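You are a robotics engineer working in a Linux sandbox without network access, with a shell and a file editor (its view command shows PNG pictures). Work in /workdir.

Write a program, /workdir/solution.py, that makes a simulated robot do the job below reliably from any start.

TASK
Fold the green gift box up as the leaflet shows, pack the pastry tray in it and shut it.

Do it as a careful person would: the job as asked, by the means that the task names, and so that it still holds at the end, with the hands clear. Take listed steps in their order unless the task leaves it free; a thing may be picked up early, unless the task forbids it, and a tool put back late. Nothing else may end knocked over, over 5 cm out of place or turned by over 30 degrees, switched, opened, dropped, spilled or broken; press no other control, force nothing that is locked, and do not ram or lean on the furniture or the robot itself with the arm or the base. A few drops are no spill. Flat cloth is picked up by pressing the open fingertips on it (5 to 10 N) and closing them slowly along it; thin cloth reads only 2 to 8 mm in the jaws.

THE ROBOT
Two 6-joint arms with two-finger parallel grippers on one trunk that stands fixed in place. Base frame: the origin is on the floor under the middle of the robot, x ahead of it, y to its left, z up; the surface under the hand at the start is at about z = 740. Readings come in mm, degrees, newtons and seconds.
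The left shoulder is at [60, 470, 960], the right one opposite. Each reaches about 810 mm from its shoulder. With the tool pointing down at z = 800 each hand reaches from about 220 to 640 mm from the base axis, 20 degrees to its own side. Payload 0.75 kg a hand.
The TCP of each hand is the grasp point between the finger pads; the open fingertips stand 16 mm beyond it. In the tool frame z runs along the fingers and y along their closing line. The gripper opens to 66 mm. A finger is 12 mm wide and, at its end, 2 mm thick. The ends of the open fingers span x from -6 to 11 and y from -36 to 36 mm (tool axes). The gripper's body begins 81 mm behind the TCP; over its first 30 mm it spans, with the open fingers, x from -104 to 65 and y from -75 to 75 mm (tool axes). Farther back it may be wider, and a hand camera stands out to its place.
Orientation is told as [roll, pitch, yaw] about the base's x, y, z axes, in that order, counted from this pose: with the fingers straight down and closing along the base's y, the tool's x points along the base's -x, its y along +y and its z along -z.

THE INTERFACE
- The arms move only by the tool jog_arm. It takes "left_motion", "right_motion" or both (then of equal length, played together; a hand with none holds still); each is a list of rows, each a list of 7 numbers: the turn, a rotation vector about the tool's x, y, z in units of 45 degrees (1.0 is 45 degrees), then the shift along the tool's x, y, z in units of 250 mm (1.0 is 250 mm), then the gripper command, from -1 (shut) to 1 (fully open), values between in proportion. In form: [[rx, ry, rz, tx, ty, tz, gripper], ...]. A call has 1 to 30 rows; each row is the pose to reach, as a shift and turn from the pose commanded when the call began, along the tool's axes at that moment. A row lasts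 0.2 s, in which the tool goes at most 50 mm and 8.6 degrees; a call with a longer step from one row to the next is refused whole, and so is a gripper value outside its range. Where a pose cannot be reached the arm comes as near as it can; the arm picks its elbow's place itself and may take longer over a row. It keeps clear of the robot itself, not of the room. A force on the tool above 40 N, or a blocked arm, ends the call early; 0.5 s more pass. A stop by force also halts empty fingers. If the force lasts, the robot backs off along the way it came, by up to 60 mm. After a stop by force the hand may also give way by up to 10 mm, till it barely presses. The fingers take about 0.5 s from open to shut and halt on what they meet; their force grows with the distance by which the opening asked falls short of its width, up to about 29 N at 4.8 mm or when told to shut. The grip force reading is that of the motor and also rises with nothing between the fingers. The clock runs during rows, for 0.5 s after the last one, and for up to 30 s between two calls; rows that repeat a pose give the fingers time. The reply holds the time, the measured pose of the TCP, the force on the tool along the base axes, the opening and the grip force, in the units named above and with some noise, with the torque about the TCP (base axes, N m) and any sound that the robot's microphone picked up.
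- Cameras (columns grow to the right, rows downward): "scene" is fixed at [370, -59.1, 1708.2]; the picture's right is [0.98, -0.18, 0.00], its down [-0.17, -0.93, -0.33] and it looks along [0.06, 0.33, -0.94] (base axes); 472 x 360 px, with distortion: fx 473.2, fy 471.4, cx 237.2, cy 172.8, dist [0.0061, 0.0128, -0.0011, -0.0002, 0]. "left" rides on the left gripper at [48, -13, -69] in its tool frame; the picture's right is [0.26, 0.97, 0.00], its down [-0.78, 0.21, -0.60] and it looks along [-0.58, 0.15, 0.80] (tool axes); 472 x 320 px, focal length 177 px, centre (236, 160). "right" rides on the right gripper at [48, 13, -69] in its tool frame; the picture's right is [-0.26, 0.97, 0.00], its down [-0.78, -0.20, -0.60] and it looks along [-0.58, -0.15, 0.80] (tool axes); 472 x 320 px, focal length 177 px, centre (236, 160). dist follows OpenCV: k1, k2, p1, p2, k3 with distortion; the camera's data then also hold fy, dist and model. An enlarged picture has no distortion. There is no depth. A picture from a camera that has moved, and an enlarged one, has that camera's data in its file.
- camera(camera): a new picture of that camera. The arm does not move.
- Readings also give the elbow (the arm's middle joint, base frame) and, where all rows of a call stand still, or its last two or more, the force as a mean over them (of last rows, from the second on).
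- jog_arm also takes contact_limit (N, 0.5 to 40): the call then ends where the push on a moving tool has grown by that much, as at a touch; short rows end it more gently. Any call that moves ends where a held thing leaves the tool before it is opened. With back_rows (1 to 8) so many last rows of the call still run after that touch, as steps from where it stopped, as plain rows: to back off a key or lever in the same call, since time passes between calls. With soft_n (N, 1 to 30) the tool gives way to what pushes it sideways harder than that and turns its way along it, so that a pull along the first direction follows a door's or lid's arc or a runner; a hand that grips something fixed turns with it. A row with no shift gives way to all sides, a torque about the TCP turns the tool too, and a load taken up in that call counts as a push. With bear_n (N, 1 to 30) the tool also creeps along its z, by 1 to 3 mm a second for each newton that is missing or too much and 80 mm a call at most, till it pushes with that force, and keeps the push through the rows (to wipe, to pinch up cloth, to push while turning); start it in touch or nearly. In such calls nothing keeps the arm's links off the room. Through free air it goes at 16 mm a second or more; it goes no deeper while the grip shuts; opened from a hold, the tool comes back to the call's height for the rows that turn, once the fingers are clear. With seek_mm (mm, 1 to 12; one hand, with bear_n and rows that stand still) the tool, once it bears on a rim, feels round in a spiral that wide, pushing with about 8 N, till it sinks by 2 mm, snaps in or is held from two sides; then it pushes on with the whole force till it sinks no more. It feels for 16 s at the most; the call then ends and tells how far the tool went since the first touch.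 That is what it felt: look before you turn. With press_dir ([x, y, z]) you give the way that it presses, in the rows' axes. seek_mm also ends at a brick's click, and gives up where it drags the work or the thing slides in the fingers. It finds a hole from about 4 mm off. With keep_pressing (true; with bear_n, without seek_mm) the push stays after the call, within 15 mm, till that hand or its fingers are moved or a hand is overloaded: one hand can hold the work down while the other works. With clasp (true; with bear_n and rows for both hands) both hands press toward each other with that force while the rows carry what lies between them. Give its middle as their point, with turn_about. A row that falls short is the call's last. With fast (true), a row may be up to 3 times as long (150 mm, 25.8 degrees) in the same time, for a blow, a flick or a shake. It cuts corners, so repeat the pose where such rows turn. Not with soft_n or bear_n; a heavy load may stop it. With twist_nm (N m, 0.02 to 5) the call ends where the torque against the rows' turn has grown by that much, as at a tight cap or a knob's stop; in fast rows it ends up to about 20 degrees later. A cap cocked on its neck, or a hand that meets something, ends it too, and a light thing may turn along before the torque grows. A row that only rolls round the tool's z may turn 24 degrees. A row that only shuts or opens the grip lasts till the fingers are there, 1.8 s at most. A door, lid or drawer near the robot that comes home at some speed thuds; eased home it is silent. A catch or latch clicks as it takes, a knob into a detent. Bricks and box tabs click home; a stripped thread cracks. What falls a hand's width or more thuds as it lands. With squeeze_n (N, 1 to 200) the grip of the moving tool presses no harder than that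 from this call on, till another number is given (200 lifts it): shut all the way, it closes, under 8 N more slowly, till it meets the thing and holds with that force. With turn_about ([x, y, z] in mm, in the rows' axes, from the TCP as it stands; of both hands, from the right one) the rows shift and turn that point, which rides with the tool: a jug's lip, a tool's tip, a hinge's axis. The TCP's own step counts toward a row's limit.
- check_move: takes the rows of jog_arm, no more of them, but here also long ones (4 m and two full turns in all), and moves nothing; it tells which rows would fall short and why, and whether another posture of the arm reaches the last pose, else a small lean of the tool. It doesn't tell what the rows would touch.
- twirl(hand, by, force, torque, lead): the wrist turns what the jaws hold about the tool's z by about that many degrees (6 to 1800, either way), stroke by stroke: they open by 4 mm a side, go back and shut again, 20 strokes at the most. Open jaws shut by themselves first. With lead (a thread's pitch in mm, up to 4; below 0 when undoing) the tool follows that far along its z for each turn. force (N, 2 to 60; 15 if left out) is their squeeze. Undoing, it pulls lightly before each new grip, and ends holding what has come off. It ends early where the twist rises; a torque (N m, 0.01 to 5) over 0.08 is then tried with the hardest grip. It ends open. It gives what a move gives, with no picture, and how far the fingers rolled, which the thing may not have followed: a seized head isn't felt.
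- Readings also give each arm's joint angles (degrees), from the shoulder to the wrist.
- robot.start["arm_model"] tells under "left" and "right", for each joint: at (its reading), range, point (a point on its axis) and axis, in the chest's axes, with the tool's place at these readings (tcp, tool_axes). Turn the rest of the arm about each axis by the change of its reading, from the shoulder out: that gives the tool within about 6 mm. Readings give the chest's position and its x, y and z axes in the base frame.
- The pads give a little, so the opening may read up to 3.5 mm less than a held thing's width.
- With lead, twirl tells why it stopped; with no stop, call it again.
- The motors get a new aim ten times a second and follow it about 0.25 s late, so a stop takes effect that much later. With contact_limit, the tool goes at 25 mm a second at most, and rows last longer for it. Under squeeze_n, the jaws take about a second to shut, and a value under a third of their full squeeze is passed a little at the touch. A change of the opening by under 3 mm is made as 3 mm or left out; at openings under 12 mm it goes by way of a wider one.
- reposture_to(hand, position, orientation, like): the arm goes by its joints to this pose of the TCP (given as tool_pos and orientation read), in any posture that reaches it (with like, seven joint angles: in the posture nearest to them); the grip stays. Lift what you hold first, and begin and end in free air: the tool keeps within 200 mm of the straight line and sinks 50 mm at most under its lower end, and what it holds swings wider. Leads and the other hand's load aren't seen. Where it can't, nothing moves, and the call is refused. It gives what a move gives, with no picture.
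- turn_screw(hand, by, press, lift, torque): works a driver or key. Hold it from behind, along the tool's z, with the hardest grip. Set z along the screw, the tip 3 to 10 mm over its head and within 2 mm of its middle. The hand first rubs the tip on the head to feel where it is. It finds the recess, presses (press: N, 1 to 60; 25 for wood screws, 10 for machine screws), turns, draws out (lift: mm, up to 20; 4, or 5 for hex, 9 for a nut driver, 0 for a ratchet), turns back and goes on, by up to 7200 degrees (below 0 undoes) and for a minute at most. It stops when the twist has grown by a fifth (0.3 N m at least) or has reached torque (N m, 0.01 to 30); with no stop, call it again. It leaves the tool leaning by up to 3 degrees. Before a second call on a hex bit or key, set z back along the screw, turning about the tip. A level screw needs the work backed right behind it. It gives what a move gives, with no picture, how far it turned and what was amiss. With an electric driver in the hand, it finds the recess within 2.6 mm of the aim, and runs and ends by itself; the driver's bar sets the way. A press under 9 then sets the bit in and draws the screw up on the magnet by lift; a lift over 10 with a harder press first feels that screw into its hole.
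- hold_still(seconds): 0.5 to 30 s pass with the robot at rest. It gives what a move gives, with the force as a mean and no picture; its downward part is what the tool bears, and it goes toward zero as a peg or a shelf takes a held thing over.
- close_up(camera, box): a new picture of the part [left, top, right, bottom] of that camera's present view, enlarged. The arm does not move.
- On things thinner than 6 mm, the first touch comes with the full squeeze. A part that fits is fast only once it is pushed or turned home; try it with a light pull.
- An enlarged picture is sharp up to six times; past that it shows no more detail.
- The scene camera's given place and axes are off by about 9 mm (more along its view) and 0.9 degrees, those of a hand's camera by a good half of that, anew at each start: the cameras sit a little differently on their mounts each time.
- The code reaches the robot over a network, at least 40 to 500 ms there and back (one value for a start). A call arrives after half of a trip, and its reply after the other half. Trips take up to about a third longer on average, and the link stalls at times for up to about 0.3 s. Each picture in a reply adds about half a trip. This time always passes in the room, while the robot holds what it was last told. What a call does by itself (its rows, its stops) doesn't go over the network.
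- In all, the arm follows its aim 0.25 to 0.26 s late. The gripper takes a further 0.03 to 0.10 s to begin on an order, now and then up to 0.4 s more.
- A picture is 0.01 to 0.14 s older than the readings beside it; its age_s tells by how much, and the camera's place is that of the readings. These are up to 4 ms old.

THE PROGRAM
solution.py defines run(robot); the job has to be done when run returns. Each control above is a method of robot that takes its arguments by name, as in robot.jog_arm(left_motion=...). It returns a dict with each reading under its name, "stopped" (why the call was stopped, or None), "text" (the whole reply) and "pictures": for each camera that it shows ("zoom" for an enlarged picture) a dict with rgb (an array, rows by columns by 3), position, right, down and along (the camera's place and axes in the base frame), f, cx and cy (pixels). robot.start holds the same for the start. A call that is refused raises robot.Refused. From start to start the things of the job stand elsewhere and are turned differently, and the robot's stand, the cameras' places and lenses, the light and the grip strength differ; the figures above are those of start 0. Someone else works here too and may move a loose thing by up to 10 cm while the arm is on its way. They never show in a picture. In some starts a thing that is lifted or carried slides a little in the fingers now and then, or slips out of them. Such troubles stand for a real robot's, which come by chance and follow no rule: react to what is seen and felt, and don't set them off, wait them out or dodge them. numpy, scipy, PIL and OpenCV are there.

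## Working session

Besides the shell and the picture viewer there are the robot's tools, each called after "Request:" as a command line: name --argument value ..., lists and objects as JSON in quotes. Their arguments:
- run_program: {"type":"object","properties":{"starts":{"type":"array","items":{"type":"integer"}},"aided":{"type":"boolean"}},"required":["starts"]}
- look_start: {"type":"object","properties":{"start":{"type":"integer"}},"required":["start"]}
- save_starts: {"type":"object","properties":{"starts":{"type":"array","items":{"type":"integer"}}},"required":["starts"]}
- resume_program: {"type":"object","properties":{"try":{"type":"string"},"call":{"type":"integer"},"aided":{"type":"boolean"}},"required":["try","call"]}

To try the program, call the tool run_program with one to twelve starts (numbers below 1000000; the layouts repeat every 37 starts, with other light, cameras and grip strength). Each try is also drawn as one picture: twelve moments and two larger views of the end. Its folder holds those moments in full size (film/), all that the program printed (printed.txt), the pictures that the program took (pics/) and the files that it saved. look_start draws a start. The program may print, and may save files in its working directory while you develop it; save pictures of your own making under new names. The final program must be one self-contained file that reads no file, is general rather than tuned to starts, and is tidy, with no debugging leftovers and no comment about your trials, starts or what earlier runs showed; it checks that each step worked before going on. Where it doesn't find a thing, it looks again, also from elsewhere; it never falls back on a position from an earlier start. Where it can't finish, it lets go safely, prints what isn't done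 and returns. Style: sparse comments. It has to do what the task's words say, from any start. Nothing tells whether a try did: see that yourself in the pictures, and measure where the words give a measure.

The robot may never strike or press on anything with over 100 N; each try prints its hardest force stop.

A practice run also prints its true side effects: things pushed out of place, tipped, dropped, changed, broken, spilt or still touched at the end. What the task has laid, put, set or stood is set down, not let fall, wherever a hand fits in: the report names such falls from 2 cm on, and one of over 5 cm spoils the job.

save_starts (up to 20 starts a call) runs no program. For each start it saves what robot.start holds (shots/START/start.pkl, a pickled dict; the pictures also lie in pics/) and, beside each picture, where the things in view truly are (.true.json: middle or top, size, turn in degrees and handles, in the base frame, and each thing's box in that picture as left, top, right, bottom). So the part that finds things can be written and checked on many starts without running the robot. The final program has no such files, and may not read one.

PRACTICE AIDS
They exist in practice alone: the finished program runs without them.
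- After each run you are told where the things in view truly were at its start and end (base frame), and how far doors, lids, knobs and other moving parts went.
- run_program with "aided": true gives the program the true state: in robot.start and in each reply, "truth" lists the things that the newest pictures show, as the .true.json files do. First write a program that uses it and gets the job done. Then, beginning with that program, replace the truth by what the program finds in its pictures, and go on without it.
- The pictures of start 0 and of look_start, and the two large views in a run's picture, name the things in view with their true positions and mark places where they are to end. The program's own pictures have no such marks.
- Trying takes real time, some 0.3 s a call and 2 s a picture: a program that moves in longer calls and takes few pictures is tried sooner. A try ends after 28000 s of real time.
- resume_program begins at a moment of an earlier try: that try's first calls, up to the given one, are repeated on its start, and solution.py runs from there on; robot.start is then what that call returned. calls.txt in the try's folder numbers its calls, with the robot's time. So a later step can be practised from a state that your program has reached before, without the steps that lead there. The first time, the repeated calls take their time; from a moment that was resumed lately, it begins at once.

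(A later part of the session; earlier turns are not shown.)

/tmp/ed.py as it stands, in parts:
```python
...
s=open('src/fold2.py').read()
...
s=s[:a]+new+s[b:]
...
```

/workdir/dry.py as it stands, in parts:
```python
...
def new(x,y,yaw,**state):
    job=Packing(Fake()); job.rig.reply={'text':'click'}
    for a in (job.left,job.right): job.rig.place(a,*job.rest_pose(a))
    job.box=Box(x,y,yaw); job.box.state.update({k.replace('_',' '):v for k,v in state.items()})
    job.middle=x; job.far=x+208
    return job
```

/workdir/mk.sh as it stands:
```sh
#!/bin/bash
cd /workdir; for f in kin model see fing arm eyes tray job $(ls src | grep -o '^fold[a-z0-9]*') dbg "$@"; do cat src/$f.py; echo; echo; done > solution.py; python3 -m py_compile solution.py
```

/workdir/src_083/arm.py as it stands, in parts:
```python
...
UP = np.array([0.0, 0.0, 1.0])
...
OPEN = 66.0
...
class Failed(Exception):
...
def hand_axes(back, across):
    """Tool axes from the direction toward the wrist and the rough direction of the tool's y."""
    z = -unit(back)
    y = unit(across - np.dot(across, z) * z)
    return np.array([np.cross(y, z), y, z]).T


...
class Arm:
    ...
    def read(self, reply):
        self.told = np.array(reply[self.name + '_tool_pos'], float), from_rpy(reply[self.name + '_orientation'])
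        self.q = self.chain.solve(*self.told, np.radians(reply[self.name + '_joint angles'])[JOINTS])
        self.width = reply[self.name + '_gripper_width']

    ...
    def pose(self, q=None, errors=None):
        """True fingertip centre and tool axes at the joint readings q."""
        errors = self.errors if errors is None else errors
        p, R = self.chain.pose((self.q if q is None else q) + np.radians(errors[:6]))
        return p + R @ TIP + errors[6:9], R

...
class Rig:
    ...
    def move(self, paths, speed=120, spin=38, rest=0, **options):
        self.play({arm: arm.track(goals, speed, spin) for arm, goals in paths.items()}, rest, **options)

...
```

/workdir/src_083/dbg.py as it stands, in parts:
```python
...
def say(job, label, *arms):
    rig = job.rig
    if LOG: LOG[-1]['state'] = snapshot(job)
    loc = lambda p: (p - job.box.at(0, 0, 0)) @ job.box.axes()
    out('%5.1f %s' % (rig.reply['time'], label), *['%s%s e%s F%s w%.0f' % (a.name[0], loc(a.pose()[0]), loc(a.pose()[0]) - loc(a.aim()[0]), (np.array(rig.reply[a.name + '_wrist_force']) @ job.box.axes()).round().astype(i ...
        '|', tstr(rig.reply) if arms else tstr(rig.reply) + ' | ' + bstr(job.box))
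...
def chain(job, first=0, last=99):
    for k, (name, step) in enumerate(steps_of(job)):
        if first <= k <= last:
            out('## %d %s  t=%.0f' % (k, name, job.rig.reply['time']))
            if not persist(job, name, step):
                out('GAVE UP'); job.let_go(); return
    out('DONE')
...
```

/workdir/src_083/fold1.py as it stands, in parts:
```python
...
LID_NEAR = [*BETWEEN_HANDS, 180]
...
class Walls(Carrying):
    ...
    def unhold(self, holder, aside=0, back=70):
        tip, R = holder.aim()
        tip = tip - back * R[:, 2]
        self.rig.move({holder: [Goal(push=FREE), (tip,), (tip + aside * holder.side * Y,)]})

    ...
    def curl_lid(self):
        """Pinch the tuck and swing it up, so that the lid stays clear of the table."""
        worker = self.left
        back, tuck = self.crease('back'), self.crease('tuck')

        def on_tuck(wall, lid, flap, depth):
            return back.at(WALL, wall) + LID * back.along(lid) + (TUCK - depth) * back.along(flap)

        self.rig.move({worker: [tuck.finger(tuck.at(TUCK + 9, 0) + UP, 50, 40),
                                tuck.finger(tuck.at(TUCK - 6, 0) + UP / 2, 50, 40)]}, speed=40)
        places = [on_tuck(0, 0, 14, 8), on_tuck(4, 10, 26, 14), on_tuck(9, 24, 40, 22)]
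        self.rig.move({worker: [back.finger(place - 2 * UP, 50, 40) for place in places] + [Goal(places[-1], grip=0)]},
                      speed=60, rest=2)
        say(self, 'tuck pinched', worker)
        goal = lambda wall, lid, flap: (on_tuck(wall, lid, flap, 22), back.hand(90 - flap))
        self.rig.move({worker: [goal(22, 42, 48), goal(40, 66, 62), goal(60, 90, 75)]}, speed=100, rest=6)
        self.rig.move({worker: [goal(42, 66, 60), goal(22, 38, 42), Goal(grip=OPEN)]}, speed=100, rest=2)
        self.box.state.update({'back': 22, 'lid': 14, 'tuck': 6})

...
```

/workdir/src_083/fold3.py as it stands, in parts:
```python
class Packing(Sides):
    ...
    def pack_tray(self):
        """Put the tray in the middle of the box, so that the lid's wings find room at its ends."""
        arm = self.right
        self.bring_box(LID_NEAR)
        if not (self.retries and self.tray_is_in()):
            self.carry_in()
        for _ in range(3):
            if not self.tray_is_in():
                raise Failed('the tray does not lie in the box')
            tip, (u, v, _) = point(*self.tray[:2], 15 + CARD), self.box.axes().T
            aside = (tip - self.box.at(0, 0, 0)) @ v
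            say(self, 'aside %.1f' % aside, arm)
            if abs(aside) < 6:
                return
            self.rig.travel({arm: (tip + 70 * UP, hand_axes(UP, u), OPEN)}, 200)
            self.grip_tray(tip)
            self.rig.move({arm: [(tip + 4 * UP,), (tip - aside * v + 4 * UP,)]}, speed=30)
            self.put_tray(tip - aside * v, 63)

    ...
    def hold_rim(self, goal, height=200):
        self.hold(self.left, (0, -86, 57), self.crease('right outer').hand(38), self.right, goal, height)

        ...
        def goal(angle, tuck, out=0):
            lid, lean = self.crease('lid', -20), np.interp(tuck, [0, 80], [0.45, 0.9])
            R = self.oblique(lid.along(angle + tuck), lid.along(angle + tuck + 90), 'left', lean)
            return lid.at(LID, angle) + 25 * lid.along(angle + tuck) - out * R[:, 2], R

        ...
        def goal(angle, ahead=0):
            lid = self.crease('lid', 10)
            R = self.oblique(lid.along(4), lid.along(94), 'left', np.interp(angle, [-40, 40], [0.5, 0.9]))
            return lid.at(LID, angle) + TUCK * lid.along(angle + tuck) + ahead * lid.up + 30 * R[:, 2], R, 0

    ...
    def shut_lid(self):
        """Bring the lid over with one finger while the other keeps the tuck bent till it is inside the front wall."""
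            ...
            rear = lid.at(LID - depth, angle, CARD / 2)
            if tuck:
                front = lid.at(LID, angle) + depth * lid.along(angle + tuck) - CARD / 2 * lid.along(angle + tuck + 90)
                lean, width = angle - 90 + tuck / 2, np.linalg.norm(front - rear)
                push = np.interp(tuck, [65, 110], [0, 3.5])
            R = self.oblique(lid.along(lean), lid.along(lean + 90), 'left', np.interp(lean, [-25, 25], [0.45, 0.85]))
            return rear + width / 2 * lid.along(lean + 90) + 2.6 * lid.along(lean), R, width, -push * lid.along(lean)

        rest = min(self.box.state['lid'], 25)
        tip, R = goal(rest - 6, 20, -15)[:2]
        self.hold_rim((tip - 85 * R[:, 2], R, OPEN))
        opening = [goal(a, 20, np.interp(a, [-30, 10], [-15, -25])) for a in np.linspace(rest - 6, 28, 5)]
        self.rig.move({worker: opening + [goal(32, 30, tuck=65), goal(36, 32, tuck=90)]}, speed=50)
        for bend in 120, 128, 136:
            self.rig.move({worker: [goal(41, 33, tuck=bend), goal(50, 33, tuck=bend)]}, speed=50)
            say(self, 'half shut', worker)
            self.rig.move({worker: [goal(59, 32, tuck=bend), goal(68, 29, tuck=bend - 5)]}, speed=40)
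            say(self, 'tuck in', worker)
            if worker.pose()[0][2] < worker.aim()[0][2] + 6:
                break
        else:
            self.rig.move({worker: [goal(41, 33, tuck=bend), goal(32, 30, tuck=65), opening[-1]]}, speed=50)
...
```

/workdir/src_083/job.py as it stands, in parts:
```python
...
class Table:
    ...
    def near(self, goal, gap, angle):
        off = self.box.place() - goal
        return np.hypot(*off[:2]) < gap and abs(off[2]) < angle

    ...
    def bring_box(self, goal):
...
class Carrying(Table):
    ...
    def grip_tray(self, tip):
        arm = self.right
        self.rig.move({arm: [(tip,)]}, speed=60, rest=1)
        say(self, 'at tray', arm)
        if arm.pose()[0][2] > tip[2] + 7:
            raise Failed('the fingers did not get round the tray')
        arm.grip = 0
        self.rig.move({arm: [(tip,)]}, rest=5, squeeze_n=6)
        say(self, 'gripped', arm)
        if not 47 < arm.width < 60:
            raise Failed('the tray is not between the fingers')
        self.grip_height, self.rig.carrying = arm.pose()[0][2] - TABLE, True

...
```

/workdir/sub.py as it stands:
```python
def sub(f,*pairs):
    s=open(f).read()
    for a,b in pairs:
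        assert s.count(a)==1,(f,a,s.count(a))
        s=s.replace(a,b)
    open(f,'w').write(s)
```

Request:
resume_program --try "084_start11009" --call 336 --aided true

```text
start 11009: the program ran to its end; ended at 716 s after 29 calls; force stops 0; side effects: gift box flap is still touched; gift box right side is still touched; gift box right roll is still touched; picture: runs/085_start11009/film.png
truly, at the start (base frame, mm): green gift box middle [321.0, 134.0, 741.0], turned -70.0 degrees; pastry tray middle [259.0, -122.0, 754.0], turned 137.0 degrees; green gift box inside top [324.0, 135.0, 743.0], turned -70.0 degrees; green gift box left back ear middle [356.0, 262.0, 741.0], turned to 0.0 degrees (shut 90.0, open 0.0); green gift box left wall top middle [270.0, 272.0, 741.0], turned to -0.0 degrees (shut 90.0, open 0.0); green gift box left outer wall middle [280.0, 243.0, 741.0], turned to -0.0 degrees (shut 90.0, open 0.0); green gift box left inner wall middle [259.0, 300.0, 741.0], turned to -0.0 degrees (shut 90.0, open 0.0); green gift box left lid wing middle [434.0, 280.0, 741.0], turned to 0.0 degrees (shut 90.0, open 0.0); green gift box back wall middle [395.0, 162.0, 741.0], turned to -0.0 degrees (shut 90.0, open 0.0); green gift box left front ear middle [211.0, 208.0, 741.0], turned to -0.0 degrees (shut 90.0, open 0.0); green gift box lid middle [467.0, 188.0, 741.0], turned to -0.0 degrees (shut 90.0, open 0.0); green gift box right front ear middle [285.0, 7.0, 741.0], turned to -0.0 degrees (shut 90.0, open 0.0); green gift box tuck flap middle [536.0, 214.0, 741.0], turned to -0.0 degrees (shut 90.0, open 0.0); green gift box right inner wall middle [382.0, -32.0, 741.0], turned to -0.0 degrees (shut 90.0,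 open 0.0); green gift box right wall top middle [372.0, -4.0, 741.0], turned to -0.0 degrees (shut 90.0, open 0.0); green gift box front wall middle [247.0, 107.0, 741.0], turned to 0.0 degrees (shut 90.0, open 0.0)
truly, at the end (base frame, mm): green gift box middle [405.0, 5.0, 741.0], turned 87.0 degrees; pastry tray middle [407.0, 5.0, 757.0], turned 87.0 degrees; green gift box right wall top middle [409.0, 89.0, 796.0], turned to 94.1 degrees (shut 90.0, open 0.0); green gift box right lid wing middle [406.0, 81.0, 821.0], turned to 91.9 degrees (shut 90.0, open 0.0); green gift box tuck flap middle [430.0, 4.0, 849.0], turned to 114.2 degrees (shut 90.0, open 0.0); green gift box right outer wall middle [410.0, 93.0, 769.0], turned to 90.4 degrees (shut 90.0, open 0.0); green gift box right inner wall middle [409.0, 86.0, 769.0], turned to 85.1 degrees (shut 90.0, open 0.0); green gift box lid middle [387.0, 6.0, 834.0], turned to 41.9 degrees (shut 90.0, open 0.0); green gift box right back ear middle [380.0, 91.0, 768.0], turned to 90.0 degrees (shut 90.0, open 0.0); green gift box left lid wing middle [399.0, -72.0, 821.0], turned to 89.4 degrees (shut 90.0, open 0.0); green gift box left wall top middle [401.0, -80.0, 796.0], turned to 94.0 degrees (shut 90.0, open 0.0); green gift box front wall middle [457.0, 2.0, 769.0], turned to 89.6 degrees (shut 90.0, open 0.0); green gift box left inner wall middle [401.0, -76.0, 769.0], turned to 85.3 degrees (shut 90.0, open 0.0); green gift box back wall middle [354.0, 8.0, 769.0], turned to 90.1 degrees (shut 90.0, open 0.0); green gift box left outer wall middle [401.0, -83.0, 769.0], turned to 89.5 degrees (shut 90.0, open 0.0); leaflet middle [697.0, 69.0, 873.0], turned -97.0 degrees
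truly, parts that move: green gift box left back ear turns from 90 (shut) to 0 (open) degrees: 0 at the start, -70.8 to 150.1 on the way, 89.5 at the end; green gift box left wall top turns from 90 (shut) to 0 (open) degrees: -0 at the start, -0.1 to 94.6 on the way, 94 at the end; green gift box left outer wall turns from 90 (shut) to 0 (open) degrees: -0 at the start, -0.1 to 90.4 on the way, 89.5 at the end; green gift box left inner wall turns from 90 (shut) to 0 (open) degrees: -0 at the start, -0.2 to 107.8 on the way, 85.3 at the end; green gift box left lid wing turns from 90 (shut) to 0 (open) degrees: 0 at the start, 0 to 152.8 on the way, 89.4 at the end; green gift box back wall turns from 90 (shut) to 0 (open) degrees: -0 at the start, -0 to 160.2 on the way, 90.1 at the end; green gift box left front ear turns from 90 (shut) to 0 (open) degrees: -0 at the start, -48.7 to 157.5 on the way, 89.4 at the end; green gift box lid turns from 90 (shut) to 0 (open) degrees: -0 at the start, -93.2 to 41.9 on the way, 41.9 at the end
```

```bash
cd /workdir && ./sl 085 | sed -E 's/ tray [0-9,-]+ y-?[0-9]+ t[0-9]+//' | cut -c1-250; ls runs/085*/pics | head -60 | tr '\n' ' '; cat mont.py
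```

```text
/workdir/runs/085_start11009
692.4 step 0 r[ 88.9  -7.  134.4] e[17.3 -7.   4.6] F[12 15 10] w66 l[ -9.1 -94.1  57.5] e[-9.3 -8.  -0.8] F[-3 -2 15] w0 | box 405,3,742 y178 t0 F=90 B=91 lid=-49 tuck=63 Lw=89 Rw=92
695.3 step 1 r[ 72.8 -10.4 149.4] e[ 20.1 -10.4   6.7] F[13 14 13] w66 l[-11.5 -96.3  57.4] e[-11.7 -10.3  -0.9] F[-4 -2 14] w0 | box 406,5,741 y177 t0 F=90 B=91 lid=-36 tuck=63 Lw=89 Rw=92
698.0 step 2 r[ 34.7  -1.5 150.6] e[ 2.8 -1.5  0.1] F[ 7  9 -1] w66 l[-11.3 -96.   57.5] e[-11.5 -10.   -0.7] F[-3 -1 15] w0 | box 406,5,741 y177 t0 F=90 B=91 lid=-13 tuck=63 Lw=89 Rw=92
700.8 step 3 r[ 12.8  -0.8 153.8] e[ 2.4 -0.8  2.1] F[7 8 0] w66 l[-11.2 -96.   57.6] e[-11.4 -10.   -0.7] F[-3 -2 15] w0 | box 406,5,741 y177 t0 F=90 B=91 lid=3 tuck=63 Lw=89 Rw=92
704.2 step 4 r[ -8.7  -2.3 147.8] e[ 2.3 -2.3  3.1] F[8 8 1] w66 l[-11.2 -96.   57.6] e[-11.4 -10.   -0.7] F[-4 -2 14] w0 | box 406,5,741 y177 t0 F=90 B=91 lid=19 tuck=63 Lw=89 Rw=92
707.5 step 5 r[ -6.4  -2.4 136.1] e[-1.9 -2.4  5.4] F[-1 -1  6] w53 l[-11.1 -95.9  57.6] e[-11.3  -9.9  -0.7] F[-3 -2 16] w0 | box 406,5,741 y177 t0 F=90 B=91 lid=25 tuck=68 Lw=89 Rw=92
710.9 step 6 r[-12.7   2.1 123.5] e[-4.7  2.1  4.4] F[5 6 3] w47 l[-10.9 -95.8  57.2] e[-11.1  -9.7  -1.1] F[-2 -2 15] w0 | box 406,5,741 y177 t0 F=90 B=91 lid=34 tuck=86 Lw=89 Rw=92
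714.2 step 7 r[-14.    2.6 112.7] e[-6.8  2.6  5. ] F[4 5 5] w35 l[-10.7 -95.7  57.1] e[-10.9  -9.7  -1.2] F[-3 -2 15] w0 | box 405,5,741 y177 t0 F=90 B=90 lid=42 tuck=114 Lw=89 Rw=92
389_zoom.json 389_zoom.png 390_left.json 390_left.png 392_zoom.json 392_zoom.png 393_left.json 393_left.png 395_zoom.json 395_zoom.png 396_left.json 396_left.png 398_zoom.json 398_zoom.png 399_left.json 399_left.png 400_right.json 400_right.png 402_zoom.json 402_zoom.png 403_left.json 403_left.png 404_right.json 404_right.png 406_zoom.json 406_zoom.png 407_left.json 407_left.png 408_right.json 408_right.png 410_zoom.json 410_zoom.png 411_left.json 411_left.png 412_right.json 412_right.png 414_zoom.json 414_zoom.png 415_left.json 415_left.png 416_right.json 416_right.png import sys,glob,cv2,numpy as np,os
# usage: mont.py run cols scale [file prefixes...]
run=sorted(glob.glob(f'runs/{sys.argv[1]}*'))[-1] if sys.argv[1]!='last' else sorted(glob.glob('runs/*'))[-1]
cols=int(sys.argv[2]);sc=float(sys.argv[3])
fs=[]
for p in sys.argv[4:] or ['pics/*']:
    fs+=[f for f in sorted(glob.glob(run+'/'+(p if '/' in p else 'pics/'+p)+'*')) if f.endswith('png') and (not os.path.basename(f).startswith('000_') or '000' in p)]
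ims=[]
for f in fs:
    im=cv2.imread(f); im=(255*(im/255.)**0.7).astype(np.uint8)
    k=min(472/im.shape[1],360/im.shape[0])*sc
    im=cv2.resize(im,None,fx=k,fy=k,interpolation=cv2.INTER_CUBIC if k>1 else cv2.INTER_AREA)
    t=np.zeros((int(360*sc)+2,int(472*sc)+2,3),np.uint8);t[:im.shape[0],:im.shape[1]]=im
    cv2.putText(t,os.path.basename(f)[:-4],(3,14),0,0.5,(0,255,255),1);ims.append(t)
while len(ims)%cols: ims.append(ims[0]*0)
cv2.imwrite('v/a.png',np.vstack([np.hstack(ims[i:i+cols]) for i in range(0,len(ims),cols)]))
```

```bash
cd /workdir && python3 mont.py 085 2 1.3 389_ 390_ 392_ 393_; sed -n '326,337p' runs/084_start11009/calls.txt | tr '\n' ';'; python3 mont.py 084_start11009 2 1.3 331_ 332_ 333_ 334_ 335_ >/dev/null 2>&1; ls runs/084_start11009/pics | grep png | sed -n '95,125p' | tr '\n' ' '; python3 mont.py 085 2 1.3 389_ 390_ 392_ 393_
```

```text
326 675.6 s jog_arm;327 676.0 s camera;328 676.7 s camera;329 677.3 s close_up;330 680.1 s jog_arm;331 682.9 s jog_arm;332 683.5 s camera;333 684.2 s camera;334 684.9 s close_up;335 687.3 s jog_arm;336 689.6 s jog_arm;337 695.1 s jog_arm;291_left.png 292_right.png 293_zoom.png 299_zoom.png 300_scene.png 301_zoom.png 303_left.png 304_right.png 306_zoom.png 309_right.png 311_right.png 317_left.png 318_zoom.png 319_right.png 326_right.png 327_zoom.png 329_right.png 332_left.png 333_zoom.png 337_right.png 338_zoom.png 346_zoom.png 348_right.png 349_zoom.png 353_left.png 354_zoom.png 363_zoom.png 365_left.png 366_right.png 367_zoom.png 374_right.png 
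```

View /workdir/v/a.png

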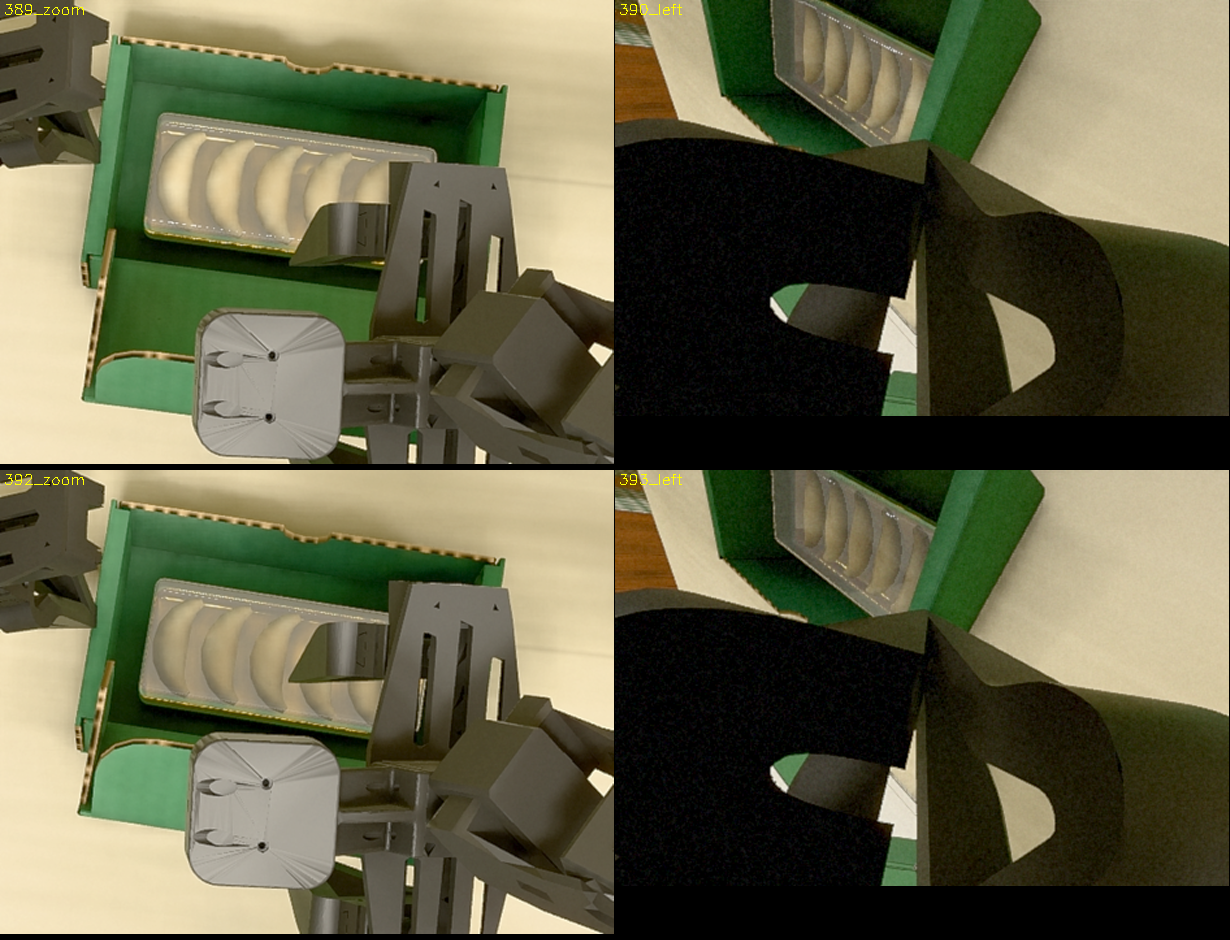

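```bash
cd /workdir && for r in 11000 11003; do ./sl 084_start$r | sed -n '/## 10/,/## 11/p' | sed -E 's/ (F|B|lid|tuck|[LR][a-zA-Z]+)=-?[0-9]+//g' | cut -c1-170; done; ./sl 084_start11007 | sed -n '/## 1 /,/## 2/p' | cut -c1-170
```

```text
## 10 pack the tray  t=458
   tray [ 479. -331.  270.] 0.79857296
   tray [ 479. -332.  269.] 0.8299896
472.9 at tray r[-96.9 332.1  15.9] e[ 0.  -0.8  0.9] F[-1  0  3] w66 | box 381,0,742 y180 t0 tray 480,-333,754 y-91 t0
475.6 gripped r[-96.6 332.6  15. ] e[ 0.3 -0.3  0. ] F[-1  0  4] w55 | box 381,0,742 y180 t0 tray 478,-333,754 y-90 t0
479.3 look 0.95 0.95 | box 381,0,742 y180 t0 tray 380,-195,775 y-90 t0 | est 381.9,-7.6 y180.0
   tray [ 379.4 -193.4  270. ] 0.71143353
479.3 over box -0.0 r[  2.4 186.1  36.2] e[ 0.4 -0.6  0.6] F[ 3  4 -2] w55 | box 381,0,742 y180 t0 tray 380,-195,775 y-90 t0
485.8 set down r[-0.2 -1.  18.1] e[-2.2 -1.   2.4] F[-2 -2  2] w55 | box 381,0,741 y180 t0 tray 382,-8,757 y-91 t0
495.6 look 0.95 0.95 | box 381,0,742 y180 t0 tray 381,-8,757 y-91 t0 | est 380.7,0.8 y180.1
   floor 0.00 rim 1.00
499.9 aside 7.0 r[ 49.5 429.8 230.8] e[-1.8 -1.   0.8] F[-6 -1  1] w66 | box 381,0,742 y180 t0 tray 381,-8,757 y-91 t0
  ** FAILED the right hand cannot reach [380.  -6. 828.]
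504.1 located | box 381,0,742 y180 t0 tray 381,-8,757 y-91 t0 | est 380.6,0.4 y180.1
512.4 look 0.96 0.96 | box 381,0,742 y180 t0 tray 381,-8,757 y-91 t0 | est 380.7,0.5 y180.1
520.2 look 0.94 0.94 | box 381,0,742 y180 t0 tray 381,-8,757 y-91 t0 | est 380.6,0.6 y180.1
   floor 0.00 rim 1.00
528.5 look 0.94 0.94 | box 381,0,742 y180 t0 tray 381,-8,757 y-91 t0 | est 380.7,0.5 y180.1
   floor 0.00 rim 1.00
532.8 aside 7.0 r[ 48.6 428.2 229.8] e[-2.6 -2.3 -0.2] F[-6 -1  1] w66 | box 381,0,742 y180 t0 tray 381,-8,757 y-91 t0
  ** FAILED the right hand cannot reach [380.  -7. 828.]
537.1 located | box 381,0,742 y180 t0 tray 381,-8,757 y-91 t0 | est 380.7,0.3 y180.1
545.5 look 0.96 0.96 | box 381,0,742 y180 t0 tray 381,-8,757 y-91 t0 | est 380.7,0.5 y180.1
554.0 look 0.94 0.94 | box 381,0,742 y180 t0 tray 381,-8,757 y-91 t0 | est 380.6,0.6 y180.1
   floor 0.00 rim 1.00
562.4 look 0.93 0.93 | box 381,0,742 y180 t0 tray 381,-8,757 y-91 t0 | est 380.7,0.5 y180.1
   floor 0.00 rim 1.00
566.5 aside 7.0 r[ 50.5 429.  230.4] e[-0.8 -1.4  0.4] F[-6 -2  1] w66 | box 381,0,742 y180 t0 tray 381,-8,757 y-91 t0
572.7 at tray r[ 0.7  6.2 22.1] e[-1.3 -0.8  4.5] F[0 1 5] w66 | box 381,0,742 y180 t0 tray 381,-8,757 y-91 t0
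575.3 gripped r[ 1.4  7.1 18.6] e[-0.6  0.1  1. ] F[0 0 3] w55 | box 381,0,741 y180 t0 tray 379,-8,757 y-90 t0
577.6 set down r[ 0.4 -0.7 18.3] e[-1.6 -0.7  2.7] F[ 9 13  3] w55 | box 381,0,741 y180 t0 tray 380,-1,757 y-91 t0
584.4 look 0.94 0.94 | box 381,0,741 y180 t0 tray 380,0,757 y-91 t0 | est 380.3,0.7 y180.1
   floor 0.00 rim 1.00
588.5 aside -2.0 r[ 50.2 429.2 231.7] e[-0.5 -1.4  1.7] F[-6 -1  1] w66 | box 381,0,741 y180 t0 tray 380,0,757 y-91 t0
## 11 fold the left wing  t=588
## 10 pack the tray  t=487
   tray [ 485. -327.  269.] 0.8015235
   tray [ 486. -328.  269.] 0.75871176
502.9 at tray r[-101.9  332.2   16.4] e[-1.1 -0.2  1.4] F[-1  0  3] w66 | box 384,7,742 y181 t0 tray 492,-324,754 y-91 t0
506.1 gripped r[-101.1  332.4   14.4] e[-0.3 -0.  -0.6] F[0 0 2] w55 | box 384,7,742 y181 t0 tray 491,-325,754 y-91 t0
510.1 look 0.97 0.97 | box 384,7,742 y181 t0 tray 384,-190,773 y-89 t0 | est 382.0,3.7 y180.4
   tray [ 380.  -169.5  270. ] 0.608747
510.1 over box -23.0 r[  3.  194.9  33.4] e[ 0.7 -0.1 -1.6] F[ 2  3 -3] w55 | box 384,7,742 y181 t0 tray 384,-190,773 y-89 t0
  ** FAILED the tray does not sit well in the fingers
513.5 set down r[  3.5 196.   14.4] e[0.5 1.1 2. ] F[1 2 6] w55 | box 384,7,742 y181 t0 tray 384,-190,754 y-89 t0
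531.7 located | box 384,7,742 y181 t0 tray 384,-190,754 y-89 t0 | est 381.9,3.8 y180.5
541.3 look 0.98 0.98 | box 384,7,742 y181 t0 tray 384,-190,754 y-89 t0 | est 381.7,3.7 y180.4
549.8 look 0.96 0.96 | box 384,7,742 y181 t0 tray 384,-190,754 y-89 t0 | est 381.0,3.2 y180.4
   floor 1.00 rim 1.00
   tray [ 380. -193.  271.] 0.7430277
   tray [ 380. -192.  271.] 0.803049
   tray [ 380. -192.  271.] 0.7477047
568.0 at tray r[  0.9 194.9  16.3] e[-1.4 -0.3  1.3] F[0 1 2] w66 | box 384,7,742 y181 t0 tray 384,-190,754 y-89 t0
571.0 gripped r[  1.4 195.   16. ] e[-0.9 -0.2  1. ] F[1 3 4] w55 | box 384,7,742 y181 t0 tray 385,-190,754 y-89 t0
573.7 look 0.97 0.97 | box 384,7,742 y181 t0 tray 386,-189,773 y-89 t0 | est 381.9,3.6 y180.5
   tray [ 381.7 -168.5  270. ] 0.6115633
573.7 over box -23.0 r[  1.6 193.7  35.2] e[-1.6 -1.7 -1.4] F[ 0  1 -7] w55 | box 384,7,742 y181 t0 tray 386,-189,773 y-89 t0
  ** FAILED the tray does not sit well in the fingers
577.2 set down r[ -1.1 192.3  16.2] e[-2.6 -1.4  2.3] F[5 4 4] w55 | box 384,7,742 y181 t0 tray 389,-186,754 y-90 t1
595.4 located | box 384,7,742 y181 t0 tray 389,-186,754 y-90 t0 | est 381.9,3.8 y180.5
605.0 look 0.98 0.98 | box 384,7,742 y181 t0 tray 389,-186,754 y-90 t0 | est 381.8,3.7 y180.4
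613.3 look 0.92 0.92 | box 384,7,742 y181 t0 tray 389,-186,754 y-90 t0 | est 381.2,3.8 y180.5
   floor 1.00 rim 1.00
   tray [ 385. -190.  270.] 0.721454
   tray [ 384. -189.  270.] 0.80189425
   tray [ 384. -189.  270.] 0.75709903
631.2 at tray r[ -1.3 192.7  16.6] e[-0.  -0.   1.6] F[-1  0  3] w66 | box 384,7,742 y181 t0 tray 389,-186,754 y-90 t0
634.1 gripped r[ -0.7 193.   15.2] e[0.6 0.2 0.2] F[2 2 3] w55 | box 384,7,742 y181 t0 tray 388,-186,754 y-89 t0
636.7 look 0.97 0.97 | box 384,7,742 y181 t0 tray 384,-190,772 y-89 t0 | est 382.0,3.7 y180.4
   tray [ 378.6 -191.4  270. ] 0.6522099
636.7 over box -1.0 r[  3.9 195.1  33.2] e[ 1.1  0.2 -2.6] F[-7 -6 -6] w55 | box 384,7,742 y181 t0 tray 384,-190,772 y-89 t0
644.1 set down r[ 3.1  0.3 18. ] e[ 1.1 -0.7  2.1] F[1 5 3] w55 | box 384,7,741 y181 t0 tray 381,6,757 y-89 t0
655.0 look 0.92 0.92 | box 383,6,741 y181 t0 tray 381,6,757 y-89 t0 | est 380.6,3.2 y180.3
   floor 0.00 rim 1.00
659.9 aside -1.0 r[ 51.7 433.7 228.6] e[-1.3  0.8 -1.4] F[-7 -1  1] w64 | box 383,6,741 y181 t0 tray 381,6,757 y-89 t0
## 11 fold the left wing  t=660
## 1 clear the tray away  t=13
   tray [480. -57.  66.] 0.78280085
   tray [481. -60.  66.] 0.84617513
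   tray [482. -59.  66.] 0.8039489
 25.8 at tray r[ 195.1 -313.7   23.3] e[5.6 3.7 8.3] F[0 1 1] w66 | box 312,270,741 y-3 t0 tray 484,-54,754 y67 t0 
  ** FAILED the fingers did not get round the tray
 34.7 located | box 312,270,741 y-3 t0 tray 484,-54,754 y67 t0  | est 311.6,269.1 y-3.4 
   tray [480. -57.  67.] 0.78238016
   tray [481. -60.  66.] 0.8435905
   tray [482. -59.  66.] 0.80378973
 43.9 at tray r[ 193.1 -313.9   20.2] e[3.7 3.2 5.2] F[5 3 1] w66 | box 312,270,741 y-3 t0 tray 484,-54,754 y67 t0 
 46.5 gripped r[ 192.  -314.1   20. ] e[2.6 3.  5. ] F[-6 -8  2] w55 | box 312,270,741 y-3 t0 tray 484,-55,754 y67 t0 
 52.3 set down r[ 204.8 -589.3   19.2] e[ 0.6 -1.4  1.2] F[1 0 6] w55 | box 312,270,741 y-3 t0 tray 486,-330,754 y91 t0 
## 2 lay the blank out  t=59
```

```bash
cd /workdir && python3 - <<'E'
import glob,re
es=[]
for d in sorted(glob.glob('runs/0[5-8]*')):
    try: L=open(d+'/log.txt').read().split('\n')
    except: continue
    for i,l in enumerate(L):
        m=re.match(r'\s*[\d.]+ at tray r\[(.*?)\] e\[(.*?)\] F\[(.*?)\].*tray (\S+) y(\S+)',l)
        if m: es.append((float(m[2].split()[2]),d[5:],m[1].split()[2],m[3],m[4],m[5],L[i+1][:60]))
es.sort(reverse=True); print(len(es))
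for e in es[:9]: print(e)
E
python3 - <<'E'
import sys; sys.path.insert(0,'/workdir')
import os; os.chdir('/workdir')
from sub import sub
sub('src/fold3.py',
("""hand_axes(UP, u), OPEN)}, 200)""","""hand_axes(UP, u), OPEN)}, 140)"""),
("""            self.bring_box(LID_NEAR)
            if self.box.state['tuck'] < 50:""","""            if self.box.state['lid'] < -15 or not self.near(LID_NEAR, 45, 12):
                self.bring_box(LID_NEAR)
            if self.box.state['tuck'] < 50:"""),
("""        rest = min(self.box.state['lid'], 25)
        tip, R = goal(rest - 6, 20, -15)[:2]
        self.hold_rim((tip - 85 * R[:, 2], R, OPEN))
        opening = [goal(a, 20, np.interp(a, [-30, 10], [-15, -25])) for a in np.linspace(rest - 6, 28, 5)]
        self.rig.move({worker: opening + [goal(32, 30, tuck=65), goal(36, 32, tuck=90)]}, speed=50)
""","""        behind = np.interp(self.box.state['lid'], [-50, -8, 25], [-68, -15, 19])
        opening = [goal(a, 20, np.interp(a, [-30, 10], [-15, -25])) for a in np.linspace(behind, 28, 5)]
        tip, R = opening[0][:2]
        self.hold_rim((tip - 85 * R[:, 2], R, OPEN))
        self.rig.move({worker: opening[:1]}, speed=50, rest=1)
        say(self, 'astride', worker)
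        if np.linalg.norm(worker.pose()[0] - tip) > 9:
            raise Failed('the fingers did not get round the lid')
        self.rig.move({worker: opening[1:] + [goal(32, 30, tuck=65), goal(36, 32, tuck=90)]}, speed=50)
"""))
E
python3 d5.py 360 0 90 | tail -7; cat d5.py | head -40
```

```text
125
(8.3, '084_start11007', '23.3', '0 1 1', '484,-54,754', '67', '  ** FAILED the fingers did not get round the tray')
(6.1, '065_start2075', '23.7', '-1 -1  4', '379,-23,758', '-90', '539.4 gripped r[ 4.3 11.9 19.7] e[ 0.4 -1.2  2.1] F[-2 -2  4')
(5.3, '052_start71', '20.3', '-1 -1  3', '381,-15,757', '-89', '1008.8 gripped r[ 4.5  1.2 17.5] e[1.  1.9 2.5] F[6 9 3] w55')
(5.2, '084_start11007', '20.2', '5 3 1', '484,-54,754', '67', ' 46.5 gripped r[ 192.  -314.1   20. ] e[2.6 3.  5. ] F[-6 -8')
(5.0, '056_start536', '20.', '-10 -13   3', '484,-54,754', '67', ' 27.2 gripped r[ 189.3 -314.    19.8] e[2.4 2.7 4.8] F[-6 -9')
(4.9, '055_start189', '19.9', '-13 -15   3', '525,-12,754', '36', ' 29.4 gripped r[ 185.3 -257.9   20.6] e[3.9 3.4 5.6] F[-8 -8')
(4.8, '076_start10008', '19.8', '-11 -13   3', '484,-54,754', '67', ' 28.2 gripped r[ 189.6 -315.1   20.3] e[2.6 1.5 5.3] F[-6 -7')
(4.8, '051_start22', '19.8', '-11  -6   2', '588,-165,754', '53', ' 31.3 gripped r[ 229.4 -275.    19.4] e[3.4 2.4 4.4] F[-4 -2')
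(4.6, '084_start10008', '19.6', '-11 -13   3', '484,-54,754', '67', ' 27.5 gripped r[ 189.6 -315.9   19.7] e[2.7 2.2 4.7] F[-3 -3')
315.8 tuck bent | r q4 31 reach 528 lim 14(j1) low 76 | hands 66 rail/f-
## shut the lid
326.8 holding | l q4 33 reach 432 lim 39(j1) low 89 | r q4 33 reach 528 lim 14(j1) low 76 | hands 68 rail/cam
329.3 astride | r q4 24 reach 423 lim 48(j1) low 152 | hands 84 rail/f-
333.8 half shut | r q4 24 reach 513 lim 27(j1) low 106 | hands 79 rail/rail
334.8 tuck in | r q4 57 reach 549 lim 15(j1) low 73 | hands 76 f+/f-
341.7 pressed | r q4 41 reach 549 lim 15(j1) low 73 | hands 70 rail/cam
from dry import *
job=new(float(sys.argv[1]),float(sys.argv[2]),float(sys.argv[3]))
for k,(name,step) in enumerate(steps_of(job)):
    if k<3 or k in (9,10): continue
    print('##',name)
    if k==7: job.box.state['back']=82
    if k==8: job.box.state['back']=88
    step()
```

```bash
cd /workdir && python3 - <<'E'
from sub import sub
sub('src/job.py',("""speed=60, rest=1)
        say(self, 'at tray', arm)
        if arm.pose()[0][2] > tip[2] + 7:""","""speed=60, rest=2)
        say(self, 'at tray', arm)
        if arm.pose()[0][2] > tip[2] + 9:"""))
E
cat dry.py | head -60
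```

```text
"""Offline dry run: posture quality and hand clearances along the planned tracks."""
import pickle, numpy as np, subprocess, sys
from scipy.spatial import ConvexHull
src=''.join(open(f'src/{n}.py').read()+'\n\n' for n in 'kin model see fing arm eyes tray job'.split())
import glob
src+=''.join(open(f).read()+'\n\n' for f in sorted(glob.glob('src/fold*.py')))
G={}
exec(compile(src,'prog','exec'),G)
globals().update({k:v for k,v in G.items() if not k.startswith('__')})
np.set_printoptions(precision=1,suppress=True,linewidth=200)
def boxpts(x,y,z): return np.array([[a,b,c] for a in x for b in y for c in z],float)
FING=np.vstack([boxpts((-2.5,8.5),(0,2),(16.4,)),boxpts((-30,34),(4,26),(-50,)),boxpts((-25,25),(7,27),(-81,))])
RIGID=[boxpts((-35,35),(-75,75),(-81,-105)),boxpts((-104,-45),(-25,25),(-100,-145)),boxpts((30,65),(-35,35),(-60,-110)),boxpts((-45,45),(-42,42),(-105,-220))]
def surf(P,n=7):
    H=ConvexHull(P); w=np.array([[i,j,n-i-j] for i in range(n+1) for j in range(n+1-i)])/n
    return np.unique(np.vstack([w@P[s] for s in H.simplices]).round(2),axis=0), H.equations
FS=[surf(FING),surf(FING*[1,-1,1])]; RS=[surf(P) for P in RIGID]
def parts(tip,R,w):
    o=tip-R@TIP; out=[]
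    for (P,E),s in zip(FS+RS,[1,-1,0,0,0,0]):
        t=o+R[:,1]*s*w/2; out.append((P@R.T+t,E,R,t))
    return out
NAMES=['f+','f-','rail','cam','side','wrist']
def dist(part,pts):
    _,E,R,t=part
    return (((pts-t)@R)@E[:,:3].T+E[:,3]).max(1).min()
def hands(a,b):
    return min((max(dist(p,q[0]),dist(q,p[0])),NAMES[i]+'/'+NAMES[j]) for i,p in enumerate(a) for j,q in enumerate(b))
import cv2
def panel_points(box,step=4):
    out={}
    for name,(R,t) in box.frames().items():
        o=PANELS[name][3]; lo,hi=o.min(0),o.max(0)
        g=np.array([[u,v,0] for u in np.arange(lo[0],hi[0],step) for v in np.arange(lo[1],hi[1],step) if cv2.pointPolygonTest(o[:,:2].astype(np.float32),(float(u),float(v)),False)>=0]+list(RIM[OWNER==list(PANELS).index(name)]))
        out[name]=g@R.T+t
    return out
def to_box(a,box,skip=()):
    P=panel_points(box); r=[]
    for n,p in P.items():
        if n in skip: continue
        d,k=min((dist(q,p)-1.3,NAMES[i]) for i,q in enumerate(a)); r.append((round(d),n,k))
    return [x for x in sorted(r)[:4] if x[0]<15]
class Fake:
    class Refused(Exception): pass
    def __init__(s,n=3): s.start=pickle.load(open(f'shots/{n}/start.pkl','rb'))
    def hold_still(s,seconds): return None
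SEG=[]
def play(self,tracks,rest=0,**o):
    n=max(2,int(max(t[-1,0] for t in tracks.values())/0.2)); self.clock+=n*0.2+0.2*rest+0.65
    for k in np.linspace(0,1,n):
        for arm,t in tracks.items():
            row=np.array([np.interp(k*t[-1,0],t[:,0],c) for c in t.T]); arm.q=arm.want=row[1:7]; arm.grip=arm.width=row[7]; arm.push=row[8:]
        ps={a:parts(*a.pose(),a.width) for a in self.arms.values()}
        d=hands(*ps.values())
        for arm in tracks:
            tip,R=arm.pose(); lim=np.degrees(np.minimum(arm.q-arm.chain.range[:,0],arm.chain.range[:,1]-arm.q))
            SEG.append((arm.name[0],np.degrees(arm.q[4]),np.linalg.norm(tip-216*R[:,2]-arm.shoulder),lim.min(),d,min(p[0][:,2].min() for p in ps[arm][2:])-TABLE,int(lim.argmin())))
def place(self,arm,tip,R): arm.q=arm.want=arm.posture(tip,R); arm.adrift=False
def say(job,label,*arms):
    s='%5.1f %s'%(job.rig.clock,label)
```

```bash
cd /workdir && cat > d12.py <<'E'
from dry import *
for x,y in ((345,0),(378,0),(420,15),(378,35)):
  for lid in (-45,-33,-12,0,12,25):
    job=new(x,y,180); s=job.box.state
    for k in s:
        if k not in ('x','y','z','yaw'): s[k]=90
    s.update(lid=lid,tuck=63); job.near=lambda *a: True
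    print('##',x,y,lid)
    try: job.shut_lid()
    except Exception as e: print('FAIL',e)
E
python3 d12.py | grep -E '##|FAIL|holding|astride' | sed -E 's/^ *[0-9.]+ //; s/\| l q4[^|]*//' | paste - - - | cut -c1-200
```

```text
## 345 0 -45	holding | r q4 29 reach 388 lim 51(j4) low 205 | hands 93 rail/cam	astride | r q4 20 reach 402 lim 49(j1) low 132 | hands 85 rail/f-
## 345 0 -33	holding | r q4 33 reach 496 lim 29(j1) low 91 | hands 69 rail/cam	astride | r q4 23 reach 410 lim 50(j1) low 149 | hands 84 rail/f-
## 345 0 -12	holding | r q4 37 reach 496 lim 29(j1) low 91 | hands 69 rail/cam	astride | r q4 28 reach 426 lim 50(j1) low 171 | hands 82 rail/f-
## 345 0 0	holding | r q4 38 reach 496 lim 29(j1) low 91 | hands 69 rail/cam	astride | r q4 29 reach 433 lim 50(j1) low 176 | hands 82 rail/f-
## 345 0 12	holding | r q4 38 reach 496 lim 29(j1) low 91 | hands 69 rail/cam	astride | r q4 29 reach 439 lim 49(j1) low 177 | hands 82 rail/f-
## 345 0 25	holding | r q4 37 reach 496 lim 29(j1) low 91 | hands 69 rail/cam	astride | r q4 29 reach 445 lim 47(j1) low 174 | hands 82 rail/f+
## 378 0 -45	holding | r q4 30 reach 496 lim 29(j1) low 91 | hands 69 rail/cam	astride | r q4 21 reach 415 lim 47(j1) low 132 | hands 85 rail/f-
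## 378 0 -33	holding | r q4 33 reach 520 lim 25(j1) low 91 | hands 69 rail/cam	astride | r q4 25 reach 423 lim 48(j1) low 149 | hands 84 rail/f-
## 378 0 -12	holding | r q4 37 reach 520 lim 25(j1) low 91 | hands 69 rail/cam	astride | r q4 29 reach 441 lim 48(j1) low 171 | hands 82 rail/f-
## 378 0 0	holding | r q4 38 reach 520 lim 25(j1) low 91 | hands 69 rail/cam	astride | r q4 30 reach 448 lim 47(j1) low 176 | hands 82 rail/f-
## 378 0 12	holding | r q4 38 reach 520 lim 25(j1) low 91 | hands 69 rail/cam	astride | r q4 30 reach 454 lim 46(j1) low 177 | hands 82 rail/f-
## 378 0 25	holding | r q4 37 reach 520 lim 25(j1) low 91 | hands 69 rail/cam	astride | r q4 30 reach 461 lim 44(j1) low 174 | hands 82 rail/f+
## 420 15 -45	holding | r q4 32 reach 520 lim 25(j1) low 91 | hands 69 rail/cam	astride | r q4 25 reach 447 lim 42(j1) low 132 | hands 85 rail/f-
## 420 15 -33	holding | r q4 36 reach 560 lim 17(j1) low 91 | hands 69 rail/cam	astride | r q4 29 reach 456 lim 42(j1) low 149 | hands 84 rail/f-
## 420 15 -12	holding | r q4 40 reach 560 lim 17(j1) low 91 | hands 69 rail/cam	astride | r q4 33 reach 474 lim 42(j1) low 171 | hands 82 rail/f-
## 420 15 0	holding | r q4 40 reach 560 lim 17(j1) low 91 | hands 69 rail/cam	astride | r q4 34 reach 482 lim 41(j1) low 176 | hands 82 rail/f-
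## 420 15 12	holding | r q4 40 reach 560 lim 17(j1) low 91 | hands 69 rail/cam	astride | r q4 34 reach 488 lim 40(j1) low 177 | hands 82 rail/f-
## 420 15 25	holding | r q4 40 reach 560 lim 17(j1) low 91 | hands 69 rail/cam	astride | r q4 34 reach 496 lim 38(j1) low 174 | hands 82 rail/f+
## 378 35 -45	holding | r q4 32 reach 560 lim 17(j1) low 91 | hands 69 rail/cam	astride | r q4 25 reach 446 lim 42(j1) low 132 | hands 85 rail/f-
## 378 35 -33	holding | r q4 36 reach 544 lim 20(j1) low 91 | hands 69 rail/cam	astride | r q4 28 reach 454 lim 43(j1) low 149 | hands 84 rail/f-
## 378 35 -12	holding | r q4 40 reach 544 lim 20(j1) low 91 | hands 69 rail/cam	astride | r q4 32 reach 470 lim 43(j1) low 171 | hands 82 rail/f-
## 378 35 0	holding | r q4 41 reach 544 lim 20(j1) low 91 | hands 69 rail/cam	astride | r q4 34 reach 478 lim 42(j1) low 176 | hands 82 rail/f-
## 378 35 12	holding | r q4 41 reach 544 lim 20(j1) low 91 | hands 69 rail/cam	astride | r q4 34 reach 484 lim 41(j1) low 177 | hands 82 rail/f-
## 378 35 25	holding | r q4 40 reach 544 lim 20(j1) low 91 | hands 69 rail/cam	astride | r q4 34 reach 491 lim 39(j1) low 174 | hands 82 rail/f+
```

```bash
cd /workdir && cat > src/e2.py <<'E'
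def script(job):
    job.unhold(job.left)
    chain(job, 14, 14)
E
./mk.sh state e2
```

```text
(no output)
```

Request:
resume_program --try "084_start11009" --call 336 --aided true

```text
start 11009: the program ran to its end; ended at 739 s after 23 calls; force stops 0; side effects: none; picture: runs/086_start11009/film.png
truly, at the start (base frame, mm): green gift box middle [321.0, 134.0, 741.0], turned -70.0 degrees; pastry tray middle [259.0, -122.0, 754.0], turned 137.0 degrees; green gift box inside top [324.0, 135.0, 743.0], turned -70.0 degrees; green gift box left back ear middle [356.0, 262.0, 741.0], turned to 0.0 degrees (shut 90.0, open 0.0); green gift box left wall top middle [270.0, 272.0, 741.0], turned to -0.0 degrees (shut 90.0, open 0.0); green gift box left outer wall middle [280.0, 243.0, 741.0], turned to -0.0 degrees (shut 90.0, open 0.0); green gift box left inner wall middle [259.0, 300.0, 741.0], turned to -0.0 degrees (shut 90.0, open 0.0); green gift box left lid wing middle [434.0, 280.0, 741.0], turned to 0.0 degrees (shut 90.0, open 0.0); green gift box back wall middle [395.0, 162.0, 741.0], turned to -0.0 degrees (shut 90.0, open 0.0); green gift box left front ear middle [211.0, 208.0, 741.0], turned to -0.0 degrees (shut 90.0, open 0.0); green gift box lid middle [467.0, 188.0, 741.0], turned to -0.0 degrees (shut 90.0, open 0.0); green gift box right front ear middle [285.0, 7.0, 741.0], turned to -0.0 degrees (shut 90.0, open 0.0); green gift box tuck flap middle [536.0, 214.0, 741.0], turned to -0.0 degrees (shut 90.0, open 0.0); green gift box right inner wall middle [382.0, -32.0, 741.0], turned to -0.0 degrees (shut 90.0, open 0.0); green gift box right wall top middle [372.0, -4.0, 741.0], turned to -0.0 degrees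 (shut 90.0, open 0.0); green gift box front wall middle [247.0, 107.0, 741.0], turned to 0.0 degrees (shut 90.0, open 0.0)
truly, at the end (base frame, mm): green gift box middle [400.0, -4.0, 741.0], turned 91.0 degrees; green gift box left wall top middle [402.0, -89.0, 796.0], turned to 93.9 degrees (shut 90.0, open 0.0); green gift box right wall top middle [397.0, 81.0, 796.0], turned to 94.7 degrees (shut 90.0, open 0.0); green gift box left outer wall middle [402.0, -93.0, 769.0], turned to 89.5 degrees (shut 90.0, open 0.0); green gift box right outer wall middle [397.0, 84.0, 769.0], turned to 89.5 degrees (shut 90.0, open 0.0); green gift box left inner wall middle [402.0, -86.0, 769.0], turned to 85.3 degrees (shut 90.0, open 0.0); green gift box left lid wing middle [401.0, -81.0, 774.0], turned to 89.4 degrees (shut 90.0, open 0.0); green gift box right inner wall middle [398.0, 77.0, 769.0], turned to 84.5 degrees (shut 90.0, open 0.0); green gift box right lid wing middle [397.0, 72.0, 774.0], turned to 91.9 degrees (shut 90.0, open 0.0)
truly, parts that move: green gift box left back ear turns from 90 (shut) to 0 (open) degrees: 0 at the start, 0 to 89.4 on the way, 89.4 at the end; green gift box left wall top turns from 90 (shut) to 0 (open) degrees: -0 at the start, -0 to 94.3 on the way, 93.9 at the end; green gift box left outer wall turns from 90 (shut) to 0 (open) degrees: -0 at the start, -0 to 89.5 on the way, 89.5 at the end; green gift box left inner wall turns from 90 (shut) to 0 (open) degrees: -0 at the start, -0 to 85.3 on the way, 85.3 at the end; green gift box left lid wing turns from 90 (shut) to 0 (open) degrees: 0 at the start, 0 to 89.4 on the way, 89.4 at the end; green gift box back wall turns from 90 (shut) to 0 (open) degrees: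 -0 at the start, -0 to 91.2 on the way, 91.1 at the end; green gift box left front ear turns from 90 (shut) to 0 (open) degrees: -0 at the start, -0 to 89.4 on the way, 89.4 at the end; green gift box lid turns from 90 (shut) to 0 (open) degrees: -0 at the start, -33.1 to 91.5 on the way, 91.5 at the end
```

```bash
cd /workdir && ./sl 086 | sed -E 's/ tray [0-9,-]+ y-?[0-9]+ t[0-9]+//' | cut -c1-200
```

```text
/workdir/runs/086_start11009
## 14 shut the lid  t=692
694.1 look 0.80 0.80 | box 400,-4,741 y182 t0 F=90 B=90 lid=-33 tuck=63 Lw=89 Rw=92 | est 394.1,1.5 y181.8 F=89 B=89 lid=-31 tuck=63 Lw=92 Rw=92
700.5 holding l[  2.6 -84.8  57.9] e[ 2.6  1.2 -0.3] F[ 1 -1 16] w0 | box 400,-4,741 y182 t0 F=90 B=90 lid=-33 tuck=63 Lw=89 Rw=92
703.5 astride r[ 78.3   0.  123.9] e[-0.3 -0.1  0.6] F[4 7 1] w66 | box 400,-4,741 y182 t0 F=90 B=90 lid=-33 tuck=63 Lw=89 Rw=92
708.9 half shut r[-21.7   3.  101.6] e[-7.2  3.   3.8] F[5 5 4] w34 | box 400,-4,741 y182 t0 F=90 B=90 lid=55 tuck=108 Lw=89 Rw=92
710.5 tuck in r[-30.7   3.6  80.1] e[-3.3  3.6  2.3] F[8 8 5] w34 | box 400,-4,741 y182 t0 F=90 B=90 lid=70 tuck=108 Lw=89 Rw=92
718.8 pressed r[-51.   -0.8  58.2] e[ 3.1 -0.8 -3.8] F[ 2 -1  5] w51 l[  2.6 -84.8  58. ] e[ 2.6  1.2 -0.3] F[ 1  0 17] w0 | box 400,-4,741 y181 t0 F=89 B=91 lid=91 tuck=88 Lw=89 Rw=92
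728.0 located | box 400,-4,741 y181 t0 Lw=89 Rw=92 | est 394.9,1.4 y181.7 F=89 B=89 lid=88 tuck=90 Lw=92 Rw=92
738.5 look 0.93 0.93 | box 400,-4,741 y181 t0 Lw=89 Rw=92 | est 395.2,0.0 y182.1 F=89 B=89 lid=89 tuck=90 Lw=92 Rw=92
DONE
```

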